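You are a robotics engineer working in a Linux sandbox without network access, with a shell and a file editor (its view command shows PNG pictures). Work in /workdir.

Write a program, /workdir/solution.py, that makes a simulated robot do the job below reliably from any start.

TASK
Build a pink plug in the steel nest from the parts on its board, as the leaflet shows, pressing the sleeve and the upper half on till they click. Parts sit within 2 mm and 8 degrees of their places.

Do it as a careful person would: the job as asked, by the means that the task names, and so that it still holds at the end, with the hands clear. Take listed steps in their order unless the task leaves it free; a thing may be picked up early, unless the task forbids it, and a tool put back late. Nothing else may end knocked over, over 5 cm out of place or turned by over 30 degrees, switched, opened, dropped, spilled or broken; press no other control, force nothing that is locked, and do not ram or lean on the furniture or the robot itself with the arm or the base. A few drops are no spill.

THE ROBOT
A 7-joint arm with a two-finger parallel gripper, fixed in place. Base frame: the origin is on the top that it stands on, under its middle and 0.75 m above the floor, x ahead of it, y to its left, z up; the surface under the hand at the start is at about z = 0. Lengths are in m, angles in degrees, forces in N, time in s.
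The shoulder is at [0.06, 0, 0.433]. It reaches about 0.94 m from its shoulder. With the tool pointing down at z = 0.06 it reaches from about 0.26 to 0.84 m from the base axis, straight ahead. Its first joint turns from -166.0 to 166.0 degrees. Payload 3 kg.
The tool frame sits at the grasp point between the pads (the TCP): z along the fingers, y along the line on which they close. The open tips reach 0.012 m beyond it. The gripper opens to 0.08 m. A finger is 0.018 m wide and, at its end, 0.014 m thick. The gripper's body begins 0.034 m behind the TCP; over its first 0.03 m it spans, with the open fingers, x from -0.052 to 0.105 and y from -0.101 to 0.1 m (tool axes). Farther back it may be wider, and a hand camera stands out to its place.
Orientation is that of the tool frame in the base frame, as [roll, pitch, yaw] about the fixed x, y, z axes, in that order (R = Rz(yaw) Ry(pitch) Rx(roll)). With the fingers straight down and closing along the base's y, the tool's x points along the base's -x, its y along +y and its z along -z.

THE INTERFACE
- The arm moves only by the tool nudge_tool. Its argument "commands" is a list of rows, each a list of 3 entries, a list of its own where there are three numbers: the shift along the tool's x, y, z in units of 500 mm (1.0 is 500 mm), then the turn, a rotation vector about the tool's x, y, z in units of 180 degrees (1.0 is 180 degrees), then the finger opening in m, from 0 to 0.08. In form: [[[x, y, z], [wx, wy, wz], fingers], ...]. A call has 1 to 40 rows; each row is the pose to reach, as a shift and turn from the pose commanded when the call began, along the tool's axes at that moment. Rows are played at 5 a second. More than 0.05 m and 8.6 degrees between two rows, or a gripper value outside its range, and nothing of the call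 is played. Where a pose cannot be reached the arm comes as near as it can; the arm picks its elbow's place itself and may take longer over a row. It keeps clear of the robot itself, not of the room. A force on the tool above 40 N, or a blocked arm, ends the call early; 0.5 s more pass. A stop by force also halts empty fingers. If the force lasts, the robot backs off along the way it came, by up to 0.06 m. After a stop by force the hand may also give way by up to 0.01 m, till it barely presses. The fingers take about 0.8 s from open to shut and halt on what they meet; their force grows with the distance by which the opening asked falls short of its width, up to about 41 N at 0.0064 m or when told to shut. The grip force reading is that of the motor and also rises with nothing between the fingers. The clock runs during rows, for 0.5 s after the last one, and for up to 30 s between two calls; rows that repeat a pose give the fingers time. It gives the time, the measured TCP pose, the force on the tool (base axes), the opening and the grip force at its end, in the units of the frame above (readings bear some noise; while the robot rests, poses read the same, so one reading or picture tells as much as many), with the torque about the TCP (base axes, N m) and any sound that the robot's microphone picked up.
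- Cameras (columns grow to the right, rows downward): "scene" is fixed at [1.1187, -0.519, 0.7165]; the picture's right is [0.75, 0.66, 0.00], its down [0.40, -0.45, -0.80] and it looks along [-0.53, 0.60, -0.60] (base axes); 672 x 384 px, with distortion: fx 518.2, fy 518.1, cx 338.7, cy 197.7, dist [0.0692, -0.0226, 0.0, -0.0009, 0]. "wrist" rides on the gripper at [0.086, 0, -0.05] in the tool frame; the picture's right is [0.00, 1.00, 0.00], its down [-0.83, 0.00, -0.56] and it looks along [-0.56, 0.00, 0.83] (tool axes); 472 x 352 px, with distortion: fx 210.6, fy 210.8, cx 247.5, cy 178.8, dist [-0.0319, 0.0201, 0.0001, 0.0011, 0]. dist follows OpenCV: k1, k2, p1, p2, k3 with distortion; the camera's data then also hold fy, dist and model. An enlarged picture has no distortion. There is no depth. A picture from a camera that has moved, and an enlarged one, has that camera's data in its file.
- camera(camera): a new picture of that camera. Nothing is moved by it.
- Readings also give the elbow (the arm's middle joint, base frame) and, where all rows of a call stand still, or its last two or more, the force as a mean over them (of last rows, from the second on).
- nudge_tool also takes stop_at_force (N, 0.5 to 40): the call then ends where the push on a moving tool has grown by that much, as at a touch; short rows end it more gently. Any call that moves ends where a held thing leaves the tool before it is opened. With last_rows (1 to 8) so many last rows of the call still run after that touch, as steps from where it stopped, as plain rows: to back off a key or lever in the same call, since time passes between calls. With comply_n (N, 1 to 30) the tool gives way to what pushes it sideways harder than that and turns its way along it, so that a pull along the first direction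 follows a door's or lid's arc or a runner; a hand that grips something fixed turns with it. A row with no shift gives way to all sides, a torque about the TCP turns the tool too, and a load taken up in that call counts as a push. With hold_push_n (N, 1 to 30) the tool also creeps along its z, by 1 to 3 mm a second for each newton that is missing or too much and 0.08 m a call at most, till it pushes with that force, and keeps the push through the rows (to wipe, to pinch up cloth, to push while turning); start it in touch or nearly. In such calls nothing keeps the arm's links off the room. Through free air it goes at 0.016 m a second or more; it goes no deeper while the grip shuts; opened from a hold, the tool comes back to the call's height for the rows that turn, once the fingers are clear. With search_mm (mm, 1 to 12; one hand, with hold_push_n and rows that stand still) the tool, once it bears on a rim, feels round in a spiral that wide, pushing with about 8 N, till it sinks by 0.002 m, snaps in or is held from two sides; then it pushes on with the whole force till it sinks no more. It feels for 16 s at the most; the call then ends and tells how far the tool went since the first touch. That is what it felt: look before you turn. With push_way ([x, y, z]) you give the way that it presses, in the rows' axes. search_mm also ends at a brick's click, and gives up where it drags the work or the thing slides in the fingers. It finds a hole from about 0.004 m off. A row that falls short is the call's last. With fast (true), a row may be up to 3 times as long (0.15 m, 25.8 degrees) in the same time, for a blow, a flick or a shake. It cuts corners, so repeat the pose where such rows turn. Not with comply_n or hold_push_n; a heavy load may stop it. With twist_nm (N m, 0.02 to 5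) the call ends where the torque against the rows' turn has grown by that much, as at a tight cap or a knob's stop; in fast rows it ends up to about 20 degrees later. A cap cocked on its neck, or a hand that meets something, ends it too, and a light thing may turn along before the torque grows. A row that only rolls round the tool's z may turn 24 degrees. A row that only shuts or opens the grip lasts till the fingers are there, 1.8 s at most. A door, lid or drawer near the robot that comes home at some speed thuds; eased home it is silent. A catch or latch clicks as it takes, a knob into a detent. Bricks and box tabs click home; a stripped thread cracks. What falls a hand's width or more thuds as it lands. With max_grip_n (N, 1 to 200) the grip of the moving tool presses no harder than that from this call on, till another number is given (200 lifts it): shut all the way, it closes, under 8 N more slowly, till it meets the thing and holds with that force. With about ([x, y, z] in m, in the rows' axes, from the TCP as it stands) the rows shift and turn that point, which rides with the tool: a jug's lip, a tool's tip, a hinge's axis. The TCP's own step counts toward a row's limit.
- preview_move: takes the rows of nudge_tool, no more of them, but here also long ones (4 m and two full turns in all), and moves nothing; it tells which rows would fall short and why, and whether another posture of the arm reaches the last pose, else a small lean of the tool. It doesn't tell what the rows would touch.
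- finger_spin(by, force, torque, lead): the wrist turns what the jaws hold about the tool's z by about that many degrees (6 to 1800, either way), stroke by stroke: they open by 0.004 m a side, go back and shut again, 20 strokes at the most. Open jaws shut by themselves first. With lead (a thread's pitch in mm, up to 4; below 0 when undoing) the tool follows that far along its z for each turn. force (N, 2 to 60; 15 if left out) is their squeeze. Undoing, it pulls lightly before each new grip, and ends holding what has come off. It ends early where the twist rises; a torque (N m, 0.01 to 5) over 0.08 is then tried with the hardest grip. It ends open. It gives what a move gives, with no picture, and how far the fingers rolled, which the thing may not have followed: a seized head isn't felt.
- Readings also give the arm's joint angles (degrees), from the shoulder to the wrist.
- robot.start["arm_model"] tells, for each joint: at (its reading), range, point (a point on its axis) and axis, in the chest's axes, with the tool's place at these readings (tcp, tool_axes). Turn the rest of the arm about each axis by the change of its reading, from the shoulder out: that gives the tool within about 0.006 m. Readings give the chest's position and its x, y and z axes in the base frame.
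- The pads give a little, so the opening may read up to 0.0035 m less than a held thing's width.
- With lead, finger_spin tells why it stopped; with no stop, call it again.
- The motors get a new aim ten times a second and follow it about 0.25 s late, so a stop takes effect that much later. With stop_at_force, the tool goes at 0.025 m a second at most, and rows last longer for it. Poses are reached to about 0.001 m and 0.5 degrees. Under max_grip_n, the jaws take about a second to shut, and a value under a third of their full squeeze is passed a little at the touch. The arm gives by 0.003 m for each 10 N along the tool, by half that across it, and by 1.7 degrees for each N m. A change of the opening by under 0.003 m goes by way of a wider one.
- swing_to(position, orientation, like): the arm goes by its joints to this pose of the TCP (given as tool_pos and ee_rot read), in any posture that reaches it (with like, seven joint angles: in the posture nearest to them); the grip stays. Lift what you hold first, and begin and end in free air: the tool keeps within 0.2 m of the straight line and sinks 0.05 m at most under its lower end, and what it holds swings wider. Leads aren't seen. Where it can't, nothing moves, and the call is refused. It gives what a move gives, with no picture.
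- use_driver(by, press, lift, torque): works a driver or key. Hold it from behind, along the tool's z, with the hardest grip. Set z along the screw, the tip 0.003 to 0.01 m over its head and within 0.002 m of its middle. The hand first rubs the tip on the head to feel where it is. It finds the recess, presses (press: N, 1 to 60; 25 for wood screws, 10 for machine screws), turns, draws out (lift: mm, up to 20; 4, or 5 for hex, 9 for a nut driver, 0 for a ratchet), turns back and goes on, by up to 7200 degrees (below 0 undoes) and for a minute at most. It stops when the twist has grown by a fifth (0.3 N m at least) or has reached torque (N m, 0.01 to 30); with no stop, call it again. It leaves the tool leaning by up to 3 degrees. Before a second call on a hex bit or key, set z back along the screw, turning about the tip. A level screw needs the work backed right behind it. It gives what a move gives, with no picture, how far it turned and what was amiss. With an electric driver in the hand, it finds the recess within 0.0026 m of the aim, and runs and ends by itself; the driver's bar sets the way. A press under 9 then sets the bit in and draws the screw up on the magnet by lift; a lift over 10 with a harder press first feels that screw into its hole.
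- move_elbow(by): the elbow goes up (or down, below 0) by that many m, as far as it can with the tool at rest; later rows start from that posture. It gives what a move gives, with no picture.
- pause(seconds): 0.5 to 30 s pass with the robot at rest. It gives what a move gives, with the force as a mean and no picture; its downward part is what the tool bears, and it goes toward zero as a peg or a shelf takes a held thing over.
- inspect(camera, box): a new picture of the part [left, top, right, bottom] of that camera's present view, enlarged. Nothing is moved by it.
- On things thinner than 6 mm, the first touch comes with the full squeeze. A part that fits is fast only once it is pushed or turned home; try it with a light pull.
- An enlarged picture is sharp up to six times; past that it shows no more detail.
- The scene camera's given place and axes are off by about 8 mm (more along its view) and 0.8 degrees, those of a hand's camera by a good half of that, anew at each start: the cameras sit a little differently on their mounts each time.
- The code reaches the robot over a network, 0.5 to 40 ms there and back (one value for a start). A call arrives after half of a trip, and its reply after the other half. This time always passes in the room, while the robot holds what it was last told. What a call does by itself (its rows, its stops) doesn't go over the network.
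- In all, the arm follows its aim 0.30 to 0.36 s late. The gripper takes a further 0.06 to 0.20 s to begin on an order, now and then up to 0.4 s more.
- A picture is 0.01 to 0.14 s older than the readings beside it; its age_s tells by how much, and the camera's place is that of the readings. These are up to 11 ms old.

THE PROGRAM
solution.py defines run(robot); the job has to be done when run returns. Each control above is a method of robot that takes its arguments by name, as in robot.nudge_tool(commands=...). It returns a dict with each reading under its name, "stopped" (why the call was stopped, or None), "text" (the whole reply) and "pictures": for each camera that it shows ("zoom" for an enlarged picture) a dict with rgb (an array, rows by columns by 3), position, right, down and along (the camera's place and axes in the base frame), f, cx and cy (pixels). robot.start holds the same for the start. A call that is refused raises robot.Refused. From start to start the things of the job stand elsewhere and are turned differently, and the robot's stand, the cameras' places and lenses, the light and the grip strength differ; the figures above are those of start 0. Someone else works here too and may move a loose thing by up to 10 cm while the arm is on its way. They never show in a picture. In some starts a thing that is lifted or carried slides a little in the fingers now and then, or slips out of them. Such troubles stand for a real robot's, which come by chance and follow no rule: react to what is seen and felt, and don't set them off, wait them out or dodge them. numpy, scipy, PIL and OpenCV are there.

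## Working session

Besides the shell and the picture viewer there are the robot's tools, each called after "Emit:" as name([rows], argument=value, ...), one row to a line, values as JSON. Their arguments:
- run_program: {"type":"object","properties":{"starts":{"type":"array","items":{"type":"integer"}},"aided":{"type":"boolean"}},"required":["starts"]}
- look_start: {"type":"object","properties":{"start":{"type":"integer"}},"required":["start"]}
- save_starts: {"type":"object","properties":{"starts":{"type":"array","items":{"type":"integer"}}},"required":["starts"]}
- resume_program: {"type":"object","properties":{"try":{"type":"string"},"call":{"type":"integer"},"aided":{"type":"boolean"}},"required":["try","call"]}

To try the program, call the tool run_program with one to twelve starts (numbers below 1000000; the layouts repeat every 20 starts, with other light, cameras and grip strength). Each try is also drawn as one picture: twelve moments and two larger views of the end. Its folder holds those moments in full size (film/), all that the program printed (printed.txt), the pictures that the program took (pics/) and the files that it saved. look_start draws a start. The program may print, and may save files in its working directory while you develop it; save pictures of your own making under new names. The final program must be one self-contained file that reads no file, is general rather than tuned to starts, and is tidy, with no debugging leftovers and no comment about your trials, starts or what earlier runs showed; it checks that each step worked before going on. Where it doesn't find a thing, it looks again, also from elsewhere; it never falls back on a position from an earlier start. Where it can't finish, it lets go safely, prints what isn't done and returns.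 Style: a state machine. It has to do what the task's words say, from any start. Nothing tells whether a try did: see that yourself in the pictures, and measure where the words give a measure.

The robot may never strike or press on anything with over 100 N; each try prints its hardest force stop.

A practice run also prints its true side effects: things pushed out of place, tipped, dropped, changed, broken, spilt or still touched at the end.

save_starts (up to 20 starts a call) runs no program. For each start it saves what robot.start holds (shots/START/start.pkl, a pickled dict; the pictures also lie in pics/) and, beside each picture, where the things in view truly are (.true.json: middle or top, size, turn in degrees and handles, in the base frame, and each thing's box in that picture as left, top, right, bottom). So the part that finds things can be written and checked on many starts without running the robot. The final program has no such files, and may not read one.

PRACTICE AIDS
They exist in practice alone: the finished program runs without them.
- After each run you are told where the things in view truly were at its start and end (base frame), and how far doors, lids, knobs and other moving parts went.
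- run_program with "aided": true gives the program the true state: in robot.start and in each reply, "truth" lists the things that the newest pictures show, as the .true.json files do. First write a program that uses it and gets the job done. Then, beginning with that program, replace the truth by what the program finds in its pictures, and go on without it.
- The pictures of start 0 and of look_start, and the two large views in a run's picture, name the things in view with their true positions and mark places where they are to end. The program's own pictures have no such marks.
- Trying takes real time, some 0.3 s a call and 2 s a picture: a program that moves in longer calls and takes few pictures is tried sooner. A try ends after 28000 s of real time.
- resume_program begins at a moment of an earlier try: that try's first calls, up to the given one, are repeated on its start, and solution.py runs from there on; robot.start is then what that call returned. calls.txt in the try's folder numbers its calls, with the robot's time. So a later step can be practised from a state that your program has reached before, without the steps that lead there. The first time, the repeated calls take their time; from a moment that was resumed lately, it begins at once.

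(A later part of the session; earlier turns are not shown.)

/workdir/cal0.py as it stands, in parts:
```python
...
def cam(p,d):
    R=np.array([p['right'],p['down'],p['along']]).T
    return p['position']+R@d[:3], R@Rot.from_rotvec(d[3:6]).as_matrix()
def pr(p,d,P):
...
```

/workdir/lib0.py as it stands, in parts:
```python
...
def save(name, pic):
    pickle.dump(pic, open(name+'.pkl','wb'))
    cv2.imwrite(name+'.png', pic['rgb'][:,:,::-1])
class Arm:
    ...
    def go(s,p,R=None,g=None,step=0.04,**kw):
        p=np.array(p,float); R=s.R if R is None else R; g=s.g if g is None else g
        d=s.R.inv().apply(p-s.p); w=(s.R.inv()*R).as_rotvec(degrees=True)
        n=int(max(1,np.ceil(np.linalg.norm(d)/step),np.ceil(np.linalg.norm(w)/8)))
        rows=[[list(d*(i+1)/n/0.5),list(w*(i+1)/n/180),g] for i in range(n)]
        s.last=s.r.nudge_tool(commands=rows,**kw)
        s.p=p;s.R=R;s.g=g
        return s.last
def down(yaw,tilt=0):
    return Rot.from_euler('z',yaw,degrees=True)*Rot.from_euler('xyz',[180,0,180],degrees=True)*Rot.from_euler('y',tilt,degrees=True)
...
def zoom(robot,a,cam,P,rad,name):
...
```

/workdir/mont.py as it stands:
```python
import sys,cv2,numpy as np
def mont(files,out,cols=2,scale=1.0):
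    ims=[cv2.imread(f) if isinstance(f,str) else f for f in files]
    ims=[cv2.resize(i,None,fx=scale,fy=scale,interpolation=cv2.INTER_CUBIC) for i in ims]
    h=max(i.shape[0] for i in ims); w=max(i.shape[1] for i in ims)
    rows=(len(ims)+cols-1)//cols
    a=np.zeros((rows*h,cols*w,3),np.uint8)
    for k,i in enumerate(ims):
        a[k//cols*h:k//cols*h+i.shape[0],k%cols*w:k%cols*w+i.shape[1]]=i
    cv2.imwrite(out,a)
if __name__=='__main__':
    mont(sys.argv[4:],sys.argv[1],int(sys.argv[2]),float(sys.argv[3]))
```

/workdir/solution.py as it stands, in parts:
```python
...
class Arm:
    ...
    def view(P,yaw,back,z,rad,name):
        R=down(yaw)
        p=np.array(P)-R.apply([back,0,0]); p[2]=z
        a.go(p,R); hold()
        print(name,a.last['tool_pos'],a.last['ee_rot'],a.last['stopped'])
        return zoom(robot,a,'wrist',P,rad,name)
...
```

```bash
cd /workdir; mkdir -p src; cat > src/a_geom.py <<'EOF'
import cv2
import numpy as np
from scipy.spatial import ConvexHull
from scipy.spatial.transform import Rotation

# ---------------------------------------------------------------- poses (mm, degrees)


def pose(xyz=(0, 0, 0), rotvec=(0, 0, 0)):
    T = np.eye(4)
    T[:3, :3] = Rotation.from_rotvec(np.array(rotvec, float), degrees=True).as_matrix()
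    T[:3, 3] = xyz
    return T


def flat(x=0.0, y=0.0, z=0.0, yaw=0.0):
    return pose((x, y, z), (0, 0, yaw))


def inv(T):
    return np.linalg.inv(T)


def move(T, points):
    return np.asarray(points, float) @ T[:3, :3].T + T[:3, 3]


def rotvec_of(T):
    return Rotation.from_matrix(T[:3, :3]).as_rotvec(degrees=True)


def yaw_of(T):
    return np.degrees(np.arctan2(T[1, 0] - T[0, 1], T[0, 0] + T[1, 1]))


def tilt_of(T):
    return np.degrees(np.arccos(np.clip(T[2, 2], -1, 1)))


def unit(v):
    return v / np.maximum(np.linalg.norm(v, axis=-1, keepdims=True), 1e-12)


# ---------------------------------------------------------------- shapes made of convex pieces


class Shape:
    """A union of convex pieces, with points sampled along its outer edges."""

    def __init__(self, pieces, spacing=0.7):
        self.pieces = [np.array(p, float) for p in pieces]
        hulls = [ConvexHull(p) for p in self.pieces]
        planes = [np.unique(h.equations.round(6), axis=0) for h in hulls]
        self.first = np.cumsum([0] + [len(p) for p in planes[:-1]])
        self.planes = np.vstack(planes)
        self.corners = np.vstack(self.pieces)
        self.middle = (self.corners.min(0) + self.corners.max(0)) / 2
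        rows = []
        for hull in hulls:
            for i, near in enumerate(hull.neighbors):
                for k, j in enumerate(near):
                    n1, n2 = hull.equations[i, :3], hull.equations[j, :3]
                    if j > i and n1 @ n2 < 0.9999:
                        a, b = hull.points[np.delete(hull.simplices[i], k)]
                        count = int(round(np.linalg.norm(b - a) / spacing))
                        rows += [np.r_[a + (b - a) * (s + 0.5) / count, unit(b - a), n1, n2]
                                 for s in range(count)]
        p, d, n1, n2 = np.split(np.array(rows), 4, axis=1)
        over1 = unit(n2 - n1 * np.sum(n1 * n2, 1, keepdims=True))
        over2 = unit(n1 - n2 * np.sum(n1 * n2, 1, keepdims=True))
        seam = self.contains(p + 0.1 * over1 - 0.001 * n1) | self.contains(p + 0.1 * over2 - 0.001 * n2)
        self.point, self.along, self.n1, self.n2 = (v[~seam] for v in (p, d, n1, n2))
        self.sharp = np.sum(self.n1 * self.n2, 1) < 0.8

    def distance(self, points):
        """A lower bound of the points' distance from the shape, negative inside it."""
        side = points @ self.planes[:, :3].T + self.planes[:, 3]
        return np.maximum.reduceat(side, self.first, axis=1).min(1)

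    def contains(self, points):
        return self.distance(points) < 0

    def hides(self, eye, points, grow=-0.05):
        """Tells for each point whether the shape lies between it and the eye."""
        start = self.planes[:, :3] @ eye + self.planes[:, 3] - grow
        rate = (points - eye) @ self.planes[:, :3].T
        rate[rate == 0] = 1e-9
        cross = -start / rate
        enter = np.maximum.reduceat(np.where(rate < 0, cross, 0), self.first, axis=1)
        leave = np.minimum.reduceat(np.where(rate > 0, cross, 1), self.first, axis=1)
        return (enter < leave).any(1)

    def edges_seen_from(self, eye):
        """Indices of the edge points on the outline or on a crease, and which are on the outline."""
        sight = unit(eye - self.point)
        f1, f2 = np.sum(sight * self.n1, 1), np.sum(sight * self.n2, 1)
        outline = (f1 > 0) != (f2 > 0)
        index = np.flatnonzero(outline | (self.sharp & (f1 > 0)))
        index = index[~self.hides(eye, self.point[index])]
        return index, outline[index]


def box(x0, x1, y0, y1, z0, z1):
    return [(x, y, z) for x in (x0, x1) for y in (y0, y1) for z in (z0, z1)]


def prism(corners, z0, z1):
    return [(x, y, z) for x, y in corners for z in (z0, z1)]


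def ring(radius, count=24):
    angle = np.arange(count) * 2 * np.pi / count
    return radius * np.c_[np.cos(angle), np.sin(angle)]


def mirrored(pieces):
    return [np.array(p) * (s, 1, 1) for p in pieces for s in (1, -1)]

EOF
cat > src/c_fit.py <<'EOF'
# ---------------------------------------------------------------- pictures and edge fitting


class View:
    """A picture with the camera pose that came with it."""

    def __init__(self, picture):
        self.rgb = picture["rgb"]
        self.image = cv2.GaussianBlur(np.sqrt(self.rgb.astype(np.float32) / 255 + 0.01), (0, 0), 0.7)
        self.size = np.array(self.rgb.shape[1::-1])
        self.focal = np.array([picture["f"], picture.get("fy", picture["f"])])
        self.centre = np.array([picture["cx"], picture["cy"]])
        self.dist = picture.get("dist", np.zeros(5))
        axes = np.array([picture["right"], picture["down"], picture["along"]]).T
        self.given = np.eye(4)
        self.given[:3, :3] = Rotation.from_matrix(axes).as_matrix()
        self.given[:3, 3] = 1000 * np.array(picture["position"])

    def pixels(self, points):
        """Projects points given in the camera's frame."""
        depth = np.maximum(points[..., 2], 1.0)
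        x, y = points[..., 0] / depth, points[..., 1] / depth
        k1, k2, p1, p2, k3 = self.dist
        r2 = np.minimum(x * x + y * y, 4.0)
        k = 1 + r2 * (k1 + r2 * (k2 + r2 * k3))
        bent = (x * k + 2 * p1 * x * y + p2 * (r2 + 2 * x * x), y * k + p1 * (r2 + 2 * y * y) + 2 * p2 * x * y)
        return np.stack(bent, -1) * self.focal + self.centre

    def shows(self, uv, margin=3):
        return ((uv > margin) & (uv < self.size - 1 - margin)).all(-1)

    def sample(self, uv, image=None):
        uv = uv.astype(np.float32)
        image = self.image if image is None else image
        return cv2.remap(image, uv[..., 0], uv[..., 1], cv2.INTER_LINEAR, borderMode=cv2.BORDER_REPLICATE)

    def edge_offsets(self, uv, normal, width):
        """For each point, the offset along its normal to the likeliest edge, and that edge's weight."""
        reach = int(2.5 * width) + 3
        steps = np.arange(-reach, reach + 1)
        line = uv[:, None] + steps[None, :, None] * normal[:, None]
        tangent = normal[:, None, ::-1] * (1, -1)
        profile = sum(self.sample(line + t * tangent) for t in (-1.5, 0, 1.5)) / 3
        slope = np.linalg.norm(profile[:, 2:] - profile[:, :-2], axis=2)
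        left, mid, right = slope[:, :-2], slope[:, 1:-1], slope[:, 2:]
        peak = (mid > left) & (mid >= right) & (mid > EDGE_FLOOR)
        offset = steps[2:-2] + 0.5 * (left - right) / np.minimum(left - 2 * mid + right, -1e-6)
        weight = peak * mid / (mid + EDGE_HALF) * np.exp(-0.5 * (offset / width) ** 2)
        best = weight.argmax(1)
        rows = np.arange(len(uv))
        return np.where(weight[rows, best] > 0, offset[rows, best], 0), weight[rows, best]


EDGE_FLOOR, EDGE_HALF = 0.025, 0.08


class Guess:
    """A pose to be fitted: how far it may be off along and about its own axes (0 holds it fixed)."""

    def __init__(self, T, slack=(0, 0, 0, 0, 0, 0)):
        self.T = T.copy()
        self.prior = T.copy()
        self.slack = np.array(slack, float)


class Sighting:
    """A shape in a view. Its pose is in the base frame, or in the tool's if it rides with the hand."""

    def __init__(self, view, shape, guess, in_hand=False, hiders=()):
        self.view, self.shape, self.guess, self.in_hand, self.hiders = view, shape, guess, in_hand, hiders

    def to_camera(self, mount_error):
        return inv((MOUNT if self.in_hand else self.view.given) @ mount_error) @ self.guess.T

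    def select(self, mount_error):
        """Chooses the edge points in sight; hiders are shapes with poses in the base frame."""
        T = self.to_camera(mount_error)
        index, outline = self.shape.edges_seen_from(inv(T)[:3, 3])
        points = move(T, self.shape.point[index])
        keep = self.view.shows(self.view.pixels(points)) & (points[:, 2] > 10)
        for shape, place in self.hiders:
            local = inv(place) @ self.view.given @ mount_error
            keep[keep] = ~shape.hides(local[:3, 3], move(local, points[keep]), grow=0.15)
        self.point, self.along = self.shape.point[index[keep]], self.shape.along[index[keep]]
        self.outline = outline[keep]

    def measure(self, mount_error, width_mm):
        """Edge offsets, their weights, and their derivatives by the pose and by the mount error."""
        T = self.to_camera(mount_error)
        q = move(T, self.point)
        uv = self.view.pixels(q)
        tangent = self.view.pixels(q + 0.05 * self.along @ T[:3, :3].T) - uv
        normal = unit(tangent)[:, ::-1] * (1, -1)
        grad = np.stack([np.sum((self.view.pixels(q + 0.01 * e) - uv) * normal, 1) for e in np.eye(3)], 1) / 0.01
        scale = self.view.focal[0] / np.median(q[:, 2])
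        offset, weight = self.view.edge_offsets(uv, normal, max(0.9, width_mm * scale))
        weight *= np.minimum(1, np.linalg.norm(tangent, axis=1) / (0.025 * scale))
        local = grad @ T[:3, :3]
        by_pose = np.c_[local, np.radians(np.cross(self.point, local))]
        by_mount = -np.c_[grad, np.radians(np.cross(q, grad))]
        return offset, weight, by_pose, by_mount

    def support(self, mount_error):
        """The share of the expected edge points that lie on an edge of the picture."""
        self.select(mount_error)
        if len(self.point) < 10:
            return 0.0
        return float(np.mean(self.measure(mount_error, 0.15)[1] > 0.2))


def fit(sightings, mount, widths=(1.2, 0.8, 0.5, 0.3, 0.15), rounds=3):
    """Moves the guesses (and the camera's mount error) until the shapes' edges meet the pictures'."""
    guesses = [mount] + list({id(s.guess): s.guess for s in sightings}.values())
    slot = {id(g): 6 * i for i, g in enumerate(guesses)}
    slack = np.concatenate([g.slack for g in guesses])
    free = slack > 0
    for width in widths:
        for s in sightings:
            s.select(mount.T)
        for _ in range(rounds):
            H, b = np.zeros((len(slack), len(slack))), np.zeros(len(slack))
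            for s in sightings:
                if len(s.point) >= 5:
                    offset, weight, by_pose, by_mount = s.measure(mount.T, width)
                    columns = np.r_[0:6, slot[id(s.guess)] + np.arange(6)]
                    J = np.c_[by_mount, by_pose]
                    weight = weight * 0.1 * min(1, 0.3 / width) ** 2
                    H[np.ix_(columns, columns)] += J.T @ (J * weight[:, None])
                    b[columns] += J.T @ (weight * offset)
            drift = [inv(g.prior) @ g.T for g in guesses]
            drift = np.concatenate([np.r_[d[:3, 3], rotvec_of(d)] for d in drift])
            pull = 1 / slack[free] ** 2
            step = np.zeros(len(slack))
            step[free] = np.linalg.solve(H[np.ix_(free, free)] + np.diag(pull), b[free] - pull * drift[free])
            for g, d in zip(guesses, step.reshape(-1, 6)):
                g.T = g.T @ pose(d[:3], d[3:])

EOF
cat > src/b_models.py <<'EOF'
MOUNT = pose((86.2, 0, -50.6), (0, -34.22, 0)) @ pose(rotvec=(0, 0, 90))
OUTLINE = [(12.4, 21.5), (13.45, 20.95), (13.8, 20.0), (13.8, -3.4), (13.35, -5.0), (10.4, -8.4), (9.0, -11.2), (8.65, -14.2), (9.1, -17.0), (10.0, -18.7), (11.6, -20.6), (11.6, -21.6)]
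INLINE = [(12.2, 20.3), (12.5, 20.2), (12.6, 19.9), (12.6, -3.2), (12.2, -4.4), (9.35, -7.75), (7.8, -10.9), (7.45, -14.2), (7.95, -17.4), (9.0, -19.4), (9.8, -20.4), (9.8, -21.6)]
def lower():
    walls = [prism([OUTLINE[i], OUTLINE[i+1], INLINE[i], INLINE[i+1]], 0, 8) for i in range(len(OUTLINE)-1)]
    walls += [prism([(7.3,21.5),(7.3,20.3),OUTLINE[0],INLINE[0]],0,8), box(5.05,9.8,-21.6,-20.4,0,8)]
    floor = [prism([(s*x,y) for x,y in OUTLINE[i:i+2] for s in (1,-1)],0,1.5) for i in range(len(OUTLINE)-1)]
    return Shape(mirrored(walls)+floor+[box(-5.4,5.4,20.3,21.5,0,8),prism(ring(3.4)+(0,1.5),0,8), box(-8,8,20.3,21.5,0,4.7),box(-6,6,-21.6,-20.4,0,4.5)])
LOWER = lower()
EOF
cat > dev.py <<'EOF'
import pickle,glob,os,sys
for _f in ('a_geom','b_models','c_fit'):
    exec(open(f'/workdir/src/{_f}.py').read())
from mont import mont
def load(path): return View(pickle.load(open(path,'rb')))
def overlay(sights,mount,scale=2,dots=True):
    if not isinstance(sights,list): sights=[sights]
    v=sights[0].view
    im=cv2.resize(v.rgb[:,:,::-1],None,fx=scale,fy=scale,interpolation=cv2.INTER_CUBIC)
    for s in sights:
        s.select(mount)
        if len(s.point)<5: continue
        uv=v.pixels(move(s.to_camera(mount),s.point))
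        off,w,_,_=s.measure(mount,0.15)
        for p,k in zip(uv,w):
            cv2.circle(im,tuple(((p+0.5)*scale*16-8).astype(int)),18 if scale>=2 else 10,(0,255,0) if k>0.2 else (255,0,0),-1,cv2.LINE_AA,4)
    return im
def show(T): return np.round(np.r_[T[:3,3],rotvec_of(T)],2)
np.set_printoptions(suppress=True,linewidth=160)
EOF
cat > t1.py <<'EOF'
from dev import *
import time
d=np.load('d003.npy')
mount=Guess(pose(d[:3]*1e3,np.degrees(d[3:])),[5,5,5,1,1,1])
g=Guess(flat(344.5,44,19),[5,5,0,0,0,5])
S=[Sighting(load(f),LOWER,g) for f in sorted(glob.glob('runs/003_start0/low_*.pkl'))]
t=time.time()
fit(S,mount,widths=(0.5,0.3,0.15,0.1),rounds=5); print(time.time()-t, len(LOWER.point))
print(show(mount.T),show(g.T),[round(s.support(mount.T),2) for s in S])
for s in S:
    g2=Guess(g.T,[5,5,0,0,0,5]); s2=Sighting(s.view,LOWER,g2); fit([s2],Guess(mount.T),widths=(0.3,0.15,0.1)); print(show(g2.T))
np.save('m003.npy',mount.T)
mont([overlay(s,mount.T) for s in [S[0],S[2],S[3],S[5]]],'v.png',2)
EOF
python3 t1.py
```

```text
0.4369337558746338 1623
[ 1.27 -2.52 -3.12  0.12  0.27  0.03] [344.48  44.17  19.     0.     0.     0.1 ] [0.63, 0.76, 0.42, 0.64, 0.52, 0.45, 0.66]
[344.6   44.26  19.     0.     0.     0.13]
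[344.46  44.19  19.     0.     0.     0.18]
[344.74  44.12  19.     0.     0.    -0.13]
[344.42  44.09  19.     0.     0.     0.2 ]
[344.3   44.16  19.     0.     0.     0.34]
[344.64  44.7   19.     0.     0.     0.06]
[344.42  44.25  19.     0.     0.     0.05]
```

View /workdir/v.png

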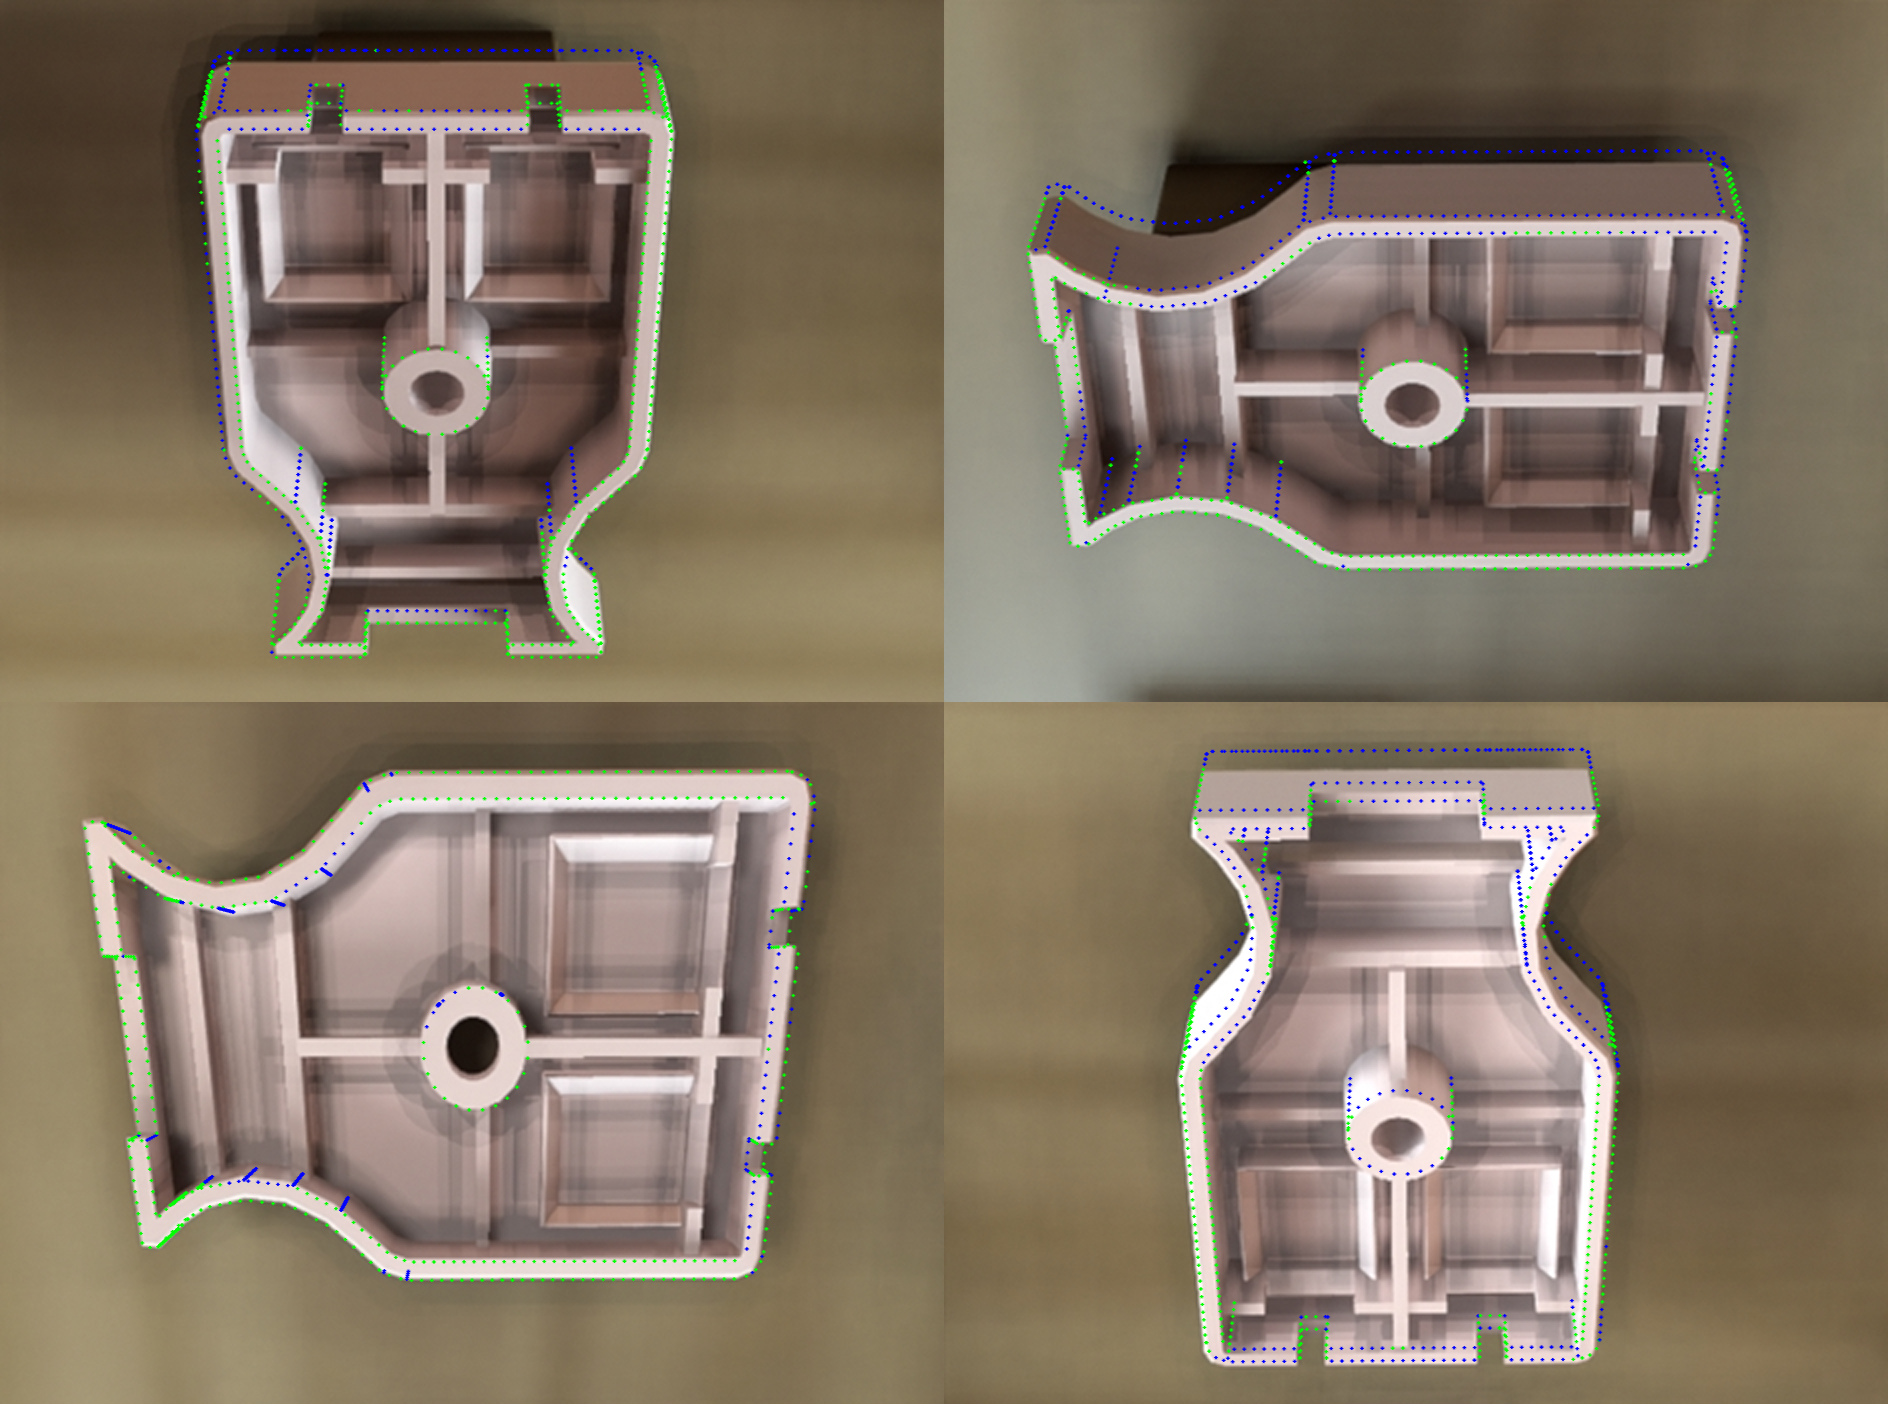

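```bash
cd /workdir; cat lib0.py > solution.py; cat >> solution.py <<'EOF'
def run(robot):
    a=Arm(robot)
    def hold(n=3):
        a.last=robot.nudge_tool(commands=[[[0,0,0],[0,0,0],a.g]]*n)
    def view(P,yaw,tilt,back,z,rad,name,side=0):
        R=down(yaw,tilt)
        p=np.array(P)-down(yaw).apply([back,side,0]); p[2]=z
        a.go(p,R); hold()
        print(name,a.last['tool_pos'],a.last['ee_rot'],a.last['stopped'])
        return zoom(robot,a,'wrist',P,rad,name)
    a.go([0.46,0.0,0.2])
    for g in (0.08,0.05,0.03,0.012,0.0):
        a.go(a.p,g=g); hold(6)
        print(g,a.last['finger_gap'])
        for s in (-1,1):
            if g<0.02 and s<0: continue
            z=zoom(robot,a,'wrist',a.p+[0,s*(g/2+0.007)*(g>0.02),-0.003],0.02,f'fin_{int(g*1000)}_{s}')
    a.go([0.46,0.0,0.1],g=0.08)
    N=[0.46,0.07,0.033]; LO=[0.345,0.044,0.023]; UP=[0.345,0.109,0.023]; PI=[0.556,0.036,0.024]; SL=[0.575,0.105,0.024]
    for yaw in (-90,-45,0,45,90,135,180):
        view(N,yaw,0,0.03,0.15,0.06,f'nest_{yaw}_far')
        view(N,yaw,-25,0.0,0.085,0.028,f'nest_{yaw}_tilt')
        if yaw in (-90,45,90):
            view(LO,yaw,-25,-0.02,0.08,0.02,f'low_{yaw}_tilt')
            view(UP,yaw,-25,-0.02,0.08,0.02,f'up_{yaw}_tilt')
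        if yaw in (0,90,45):
            view(PI,yaw,-25,-0.02,0.08,0.014,f'pin_{yaw}_tilt')
        if yaw in (0,):
            view(SL,yaw,-25,-0.02,0.08,0.014,f'slv_{yaw}_tilt')
        if yaw in (-90,90):
            view(SL,yaw,-25,-0.02,0.08,0.014,f'slv_{yaw}_tilt',side=-0.06*yaw/90)
        if yaw in (-90,):
            view(PI,yaw,-25,-0.02,0.08,0.014,f'pin_{yaw}_tilt',side=-0.05*yaw/90)
        a.go([0.46,0.07,0.12],down(yaw))
    view(N,180,20,0.05,0.10,0.06,f'nest_180_up')
    a.go([0.40,0.07,0.25],down(180)); hold()
    save('board_180',robot.camera(camera='wrist')['pictures']['wrist'])
    a.go([0.46,0.1,0.25],down(90)); hold()
    save('board_90',robot.camera(camera='wrist')['pictures']['wrist'])
    a.go([0.46,0.07,0.25],down(0)); hold()
    save('board_0',robot.camera(camera='wrist')['pictures']['wrist'])
    a.go([0.39,0.07,0.05],down(0),0.0); hold()
    for i in range(2):
        r=a.go([0.39,0.07,0.012],stop_at_force=4); print(r['text'])
        save(f'touch{i}',robot.camera(camera='wrist')['pictures']['wrist'])
        print(robot.pause(seconds=1)['text'])
        print(robot.nudge_tool(commands=[[[0,0,0],[0,0,0],0]]*3)['text'])
        a.p=np.array(r['tool_pos']); a.go([0.39,0.07,0.03])
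    a.go([0.39,0.07,0.15])
EOF
python3 -c "
from lib0 import *
print(down(0,-25).apply([0.086,0,-0.05]), down(0,-25).apply([-0.56,0,0.83]))
print(np.array([0.575,0.105,0])-down(90).apply([-0.02,-0.06,0]),np.array([0.575,0.105,0])-down(-90).apply([-0.02,0.06,0]))"
```

```text
[-9.90733828e-02  1.10344551e-17  8.97021884e-03] [ 8.58305518e-01 -4.19730890e-17 -5.15569237e-01]
[5.15000000e-01 8.50000000e-02 7.34788079e-18] [ 5.15000000e-01  1.25000000e-01 -7.34788079e-18]
```

Emit:
run_program(starts=[0])

```text
start 0: the program ran to its end; ended at 141 s after 169 calls; force stops 1, the hardest at 40 N; side effects: none; picture: runs/004_start0/film.png
truly, at the start (base frame, m): lower plug half middle [0.345, 0.044, 0.023], turned 0.0 degrees; terminal pin middle [0.556, 0.036, 0.024], turned 0.0 degrees; terminal pin middle [0.598, 0.036, 0.024], turned 0.0 degrees; cord sleeve middle [0.575, 0.105, 0.024], turned 0.0 degrees; upper plug half middle [0.345, 0.109, 0.023], turned 0.0 degrees; steel plug nest middle [0.46, 0.07, 0.027], turned 0.0 degrees; plug work board middle [0.46, 0.07, 0.011], turned 0.0 degrees
truly, at the end (base frame, m): lower plug half middle [0.345, 0.044, 0.023], turned 0.0 degrees; terminal pin middle [0.556, 0.036, 0.024], turned 0.0 degrees; terminal pin middle [0.598, 0.036, 0.024], turned 0.0 degrees; cord sleeve middle [0.575, 0.105, 0.024], turned 0.0 degrees; upper plug half middle [0.345, 0.109, 0.023], turned 0.0 degrees; steel plug nest middle [0.46, 0.07, 0.027], turned 0.0 degrees; plug work board middle [0.46, 0.07, 0.011], turned 0.0 degrees; stripped lead end middle [0.454, 0.357, 0.003], turned 15.0 degrees; plug pin middle [0.484, 0.386, 0.002], turned -122.0 degrees; yellow screwdriver middle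 [0.395, 0.404, 0.008], turned 4.0 degrees; plug pin middle [0.468, 0.396, 0.002], turned 81.0 degrees; case screw middle [0.547, 0.409, 0.002], turned 140.0 degrees; plug cover middle [0.544, 0.449, 0.004], turned 150.0 degrees; socket box middle [0.642, 0.4, 0.019], turned 28.0 degrees
truly, parts that move: carton lock tab turns from 0 (shut) to 120 (open) degrees: 165 at the start, 165 to 165 on the way, 165 at the end; wide carton flap turns from 0 (shut) to 120 (open) degrees: 214 at the start, 214 to 214 on the way, 214 at the end; red wire root turns from -90 (shut) to 90 (open) degrees: -0 at the start, -0 to -0 on the way, -0 at the end; white wire root turns from -90 (shut) to 90 (open) degrees: -0 at the start, -0 to -0 on the way, -0 at the end
m after the stop); the commanded pose is now the measured one
t: 132.5
tool_pos: [0.3897, 0.0692, 0.0213]
ee_rot: [-180.0, 0.0, -179.9]
ft_force: [-0.2, -0.6, 0.6]
mean force: [0.07, -0.18, 0.1]
moment: [0.01, 0.03, 0.0]
finger_gap: 0.0
gripper_force: 0.0
joint angles: [-117.7, -48.0, 150.2, 142.4, 105.5, 22.5, -65.5]
elbow: [0.2294, 0.2269, 0.5907]
chest position: [-0.0, 0.0, 0.4329]
chest axes: [[1.0, 0.0, 0.0], [0.0, 1.0, 0.0], [0.0, 0.0, 1.0]]
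stops so far: 1, the hardest at 40 N
t: 133.8
tool_pos: [0.3897, 0.0692, 0.0213]
ee_rot: [-180.0, 0.0, -179.9]
ft_force: [-0.2, 1.6, 0.8]
mean force: [-0.13, 0.09, 0.07]
moment: [0.0, -0.03, -0.01]
finger_gap: 0.0
gripper_force: 0.0
joint angles: [-117.7, -48.0, 150.2, 142.4, 105.5, 22.5, -65.5]
elbow: [0.2294, 0.2269, 0.5907]
joints allow a turn about the tool's z of: [190.0, -170.0]
chest position: [-0.0, 0.0, 0.4329]
chest axes: [[1.0, 0.0, 0.0], [0.0, 1.0, 0.0], [0.0, 0.0, 1.0]]
stops so far: 1, the hardest at 40 N
t: 136.0
tool_pos: [0.3899, 0.0702, 0.0212]
ee_rot: [-180.0, 0.0, -179.9]
ft_force: [-0.1, -0.2, 0.7]
moment: [0.01, 0.05, -0.02]
finger_gap: 0.0
gripper_force: 0.0
joint angles: [-114.2, -49.5, 147.5, 142.6, 105.8, 25.1, -64.0]
elbow: [0.2181, 0.2408, 0.5817]
joints allow a turn about the tool's z of: [190.0, -170.0]
chest position: [-0.0, 0.0, 0.4329]
chest axes: [[1.0, 0.0, 0.0], [0.0, 1.0, 0.0], [0.0, 0.0, 1.0]]
stops so far: 1, the hardest at 40 N
stopped in row 1: the force on the tool changed by as much as was asked; the commanded pose now lies on the row's line, as far along as the tool got
t: 137.5
tool_pos: [0.3899, 0.0702, 0.0212]
ee_rot: [-180.0, 0.0, -179.9]
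ft_force: [-0.3, -0.5, 0.0]
mean force: [0.26, 0.18, 0.31]
moment: [-0.03, 0.05, -0.02]
finger_gap: 0.0
gripper_force: 0.1
joint angles: [-114.2, -49.5, 147.5, 142.6, 105.8, 25.1, -64.1]
elbow: [0.2181, 0.2408, 0.5817]
chest position: [-0.0, 0.0, 0.4329]
chest axes: [[1.0, 0.0, 0.0], [0.0, 1.0, 0.0], [0.0, 0.0, 1.0]]
stops so far: 1, the hardest at 40 N
t: 138.8
tool_pos: [0.3899, 0.0702, 0.0212]
ee_rot: [-180.0, 0.0, -179.9]
ft_force: [0.0, -0.9, 0.2]
mean force: [0.27, -0.02, 0.46]
moment: [0.02, -0.02, 0.0]
finger_gap: 0.0
gripper_force: 0.1
joint angles: [-114.2, -49.5, 147.5, 142.6, 105.8, 25.1, -64.1]
elbow: [0.2181, 0.2408, 0.5817]
joints allow a turn about the tool's z of: [190.0, -170.0]
chest position: [-0.0, 0.0, 0.4329]
chest axes: [[1.0, 0.0, 0.0], [0.0, 1.0, 0.0], [0.0, 0.0, 1.0]]
stops so far: 1, the hardest at 40 N
```

```bash
cd /workdir; d=runs/004_start0; head -62 $d/printed.txt; python3 mont.py v.png 4 1 $d/pin*.png $d/slv*.png $d/low_*.png $d/up_*.png $d/fin_80_1.png $d/fin_30_1.png $d/fin_12_1.png; python3 mont.py v2.png 4 1 $d/nest*tilt.png $d/nest_0_far.png $d/board*.png $d/touch0.png
```

```text
0.08 0.0799
0.05 0.0501
0.03 0.0299
0.012 0.0118
0.0 0.0001
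nest_-90_far [0.4603, 0.0396, 0.1496] [-180.0, 0.0, 89.9] None
nest_-90_tilt [0.4608, 0.0707, 0.0848] [179.8, 25.1, 89.8] None
low_-90_tilt [0.3446, 0.064, 0.0804] [179.8, 25.1, 89.8] None
up_-90_tilt [0.3451, 0.128, 0.0802] [179.8, 25.1, 89.8] None
slv_-90_tilt [0.5148, 0.1242, 0.0795] [179.8, 25.1, 89.8] None
pin_-90_tilt [0.5062, 0.0553, 0.0804] [179.8, 25.1, 89.8] None
nest_-45_far [0.4811, 0.0486, 0.1498] [-179.9, -0.1, 134.7] None
nest_-45_tilt [0.4603, 0.0699, 0.0842] [179.8, 25.2, 135.1] None
nest_0_far [0.4902, 0.0698, 0.1494] [-179.9, 0.0, -179.9] None
nest_0_tilt [0.4601, 0.0698, 0.0852] [-179.8, 25.0, -179.9] None
pin_0_tilt [0.5354, 0.0367, 0.0794] [-179.8, 25.0, -179.9] None
slv_0_tilt [0.5546, 0.1055, 0.0794] [-179.8, 25.0, -179.9] None
nest_45_far [0.481, 0.0908, 0.1494] [179.8, -0.2, -134.9] None
nest_45_tilt [0.4597, 0.0702, 0.0847] [179.8, 25.0, -135.0] None
low_45_tilt [0.3309, 0.0305, 0.0812] [179.8, 25.0, -135.0] None
up_45_tilt [0.3304, 0.095, 0.0805] [179.9, 24.9, -135.0] None
pin_45_tilt [0.5413, 0.0227, 0.0795] [179.9, 24.9, -135.0] None
nest_90_far [0.4596, 0.0998, 0.1501] [-179.9, 0.0, -90.0] None
nest_90_tilt [0.4604, 0.0692, 0.085] [-179.8, 25.1, -89.9] None
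low_90_tilt [0.3452, 0.0236, 0.0797] [-179.8, 25.1, -89.9] None
up_90_tilt [0.3444, 0.0885, 0.0794] [-179.8, 25.1, -89.9] None
pin_90_tilt [0.5552, 0.0158, 0.0799] [-179.8, 25.1, -89.9] None
slv_90_tilt [0.5151, 0.0847, 0.0789] [-179.8, 25.1, -89.9] None
nest_135_far [0.438, 0.0912, 0.1491] [-179.8, 0.0, -45.1] None
nest_135_tilt [0.459, 0.0697, 0.0843] [180.0, 25.0, -44.9] None
nest_180_far [0.4298, 0.0698, 0.1498] [180.0, -0.1, -0.2] None
nest_180_tilt [0.4596, 0.0702, 0.0852] [179.9, 24.9, 0.0] None
nest_180_up [0.4095, 0.0698, 0.0997] [179.9, -19.9, -0.2] None
t: 131.0
tool_pos: [0.3898, 0.0693, 0.0214]
ee_rot: [-180.0, 0.0, -179.9]
ft_force: [0.0, -0.3, -0.5]
moment: [0.03, 0.0, 0.02]
finger_gap: 0.0
gripper_force: 0.0
joint angles: [-117.7, -47.9, 150.2, 142.4, 105.5, 22.5, -65.4]
elbow: [0.2274, 0.2299, 0.5922]
joints allow a turn about the tool's z of: [190.0, -170.0]
chest position: [-0.0, 0.0, 0.4329]
chest axes: [[1.0, 0.0, 0.0], [0.0, 1.0, 0.0], [0.0, 0.0, 1.0]]
stops so far: 1, the hardest at 40 N
stopped in row 1: the force on the tool passed its limit at 40 N (the readings are from after the stop); the commanded pose is now the measured one
t: 132.5
tool_pos: [0.3897, 0.0692, 0.0213]
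ee_rot: [-180.0, 0.0, -179.9]
ft_force: [-0.2, -0.6, 0.6]
mean force: [0.07, -0.18, 0.1]
moment: [0.01, 0.03, 0.0]
finger_gap: 0.0
gripper_force: 0.0
joint angles: [-117.7, -48.0, 150.2, 142.4, 105.5, 22.5, -65.5]
elbow: [0.2294, 0.2269, 0.5907]
chest position: [-0.0, 0.0, 0.4329]
chest axes: [[1.0, 0.0, 0.0], [0.0, 1.0, 0.0], [0.0, 0.0, 1.0]]
stops so far: 1, the hardest at 40 N
t: 133.8
tool_pos: [0.3897, 0.0692, 0.0213]
```

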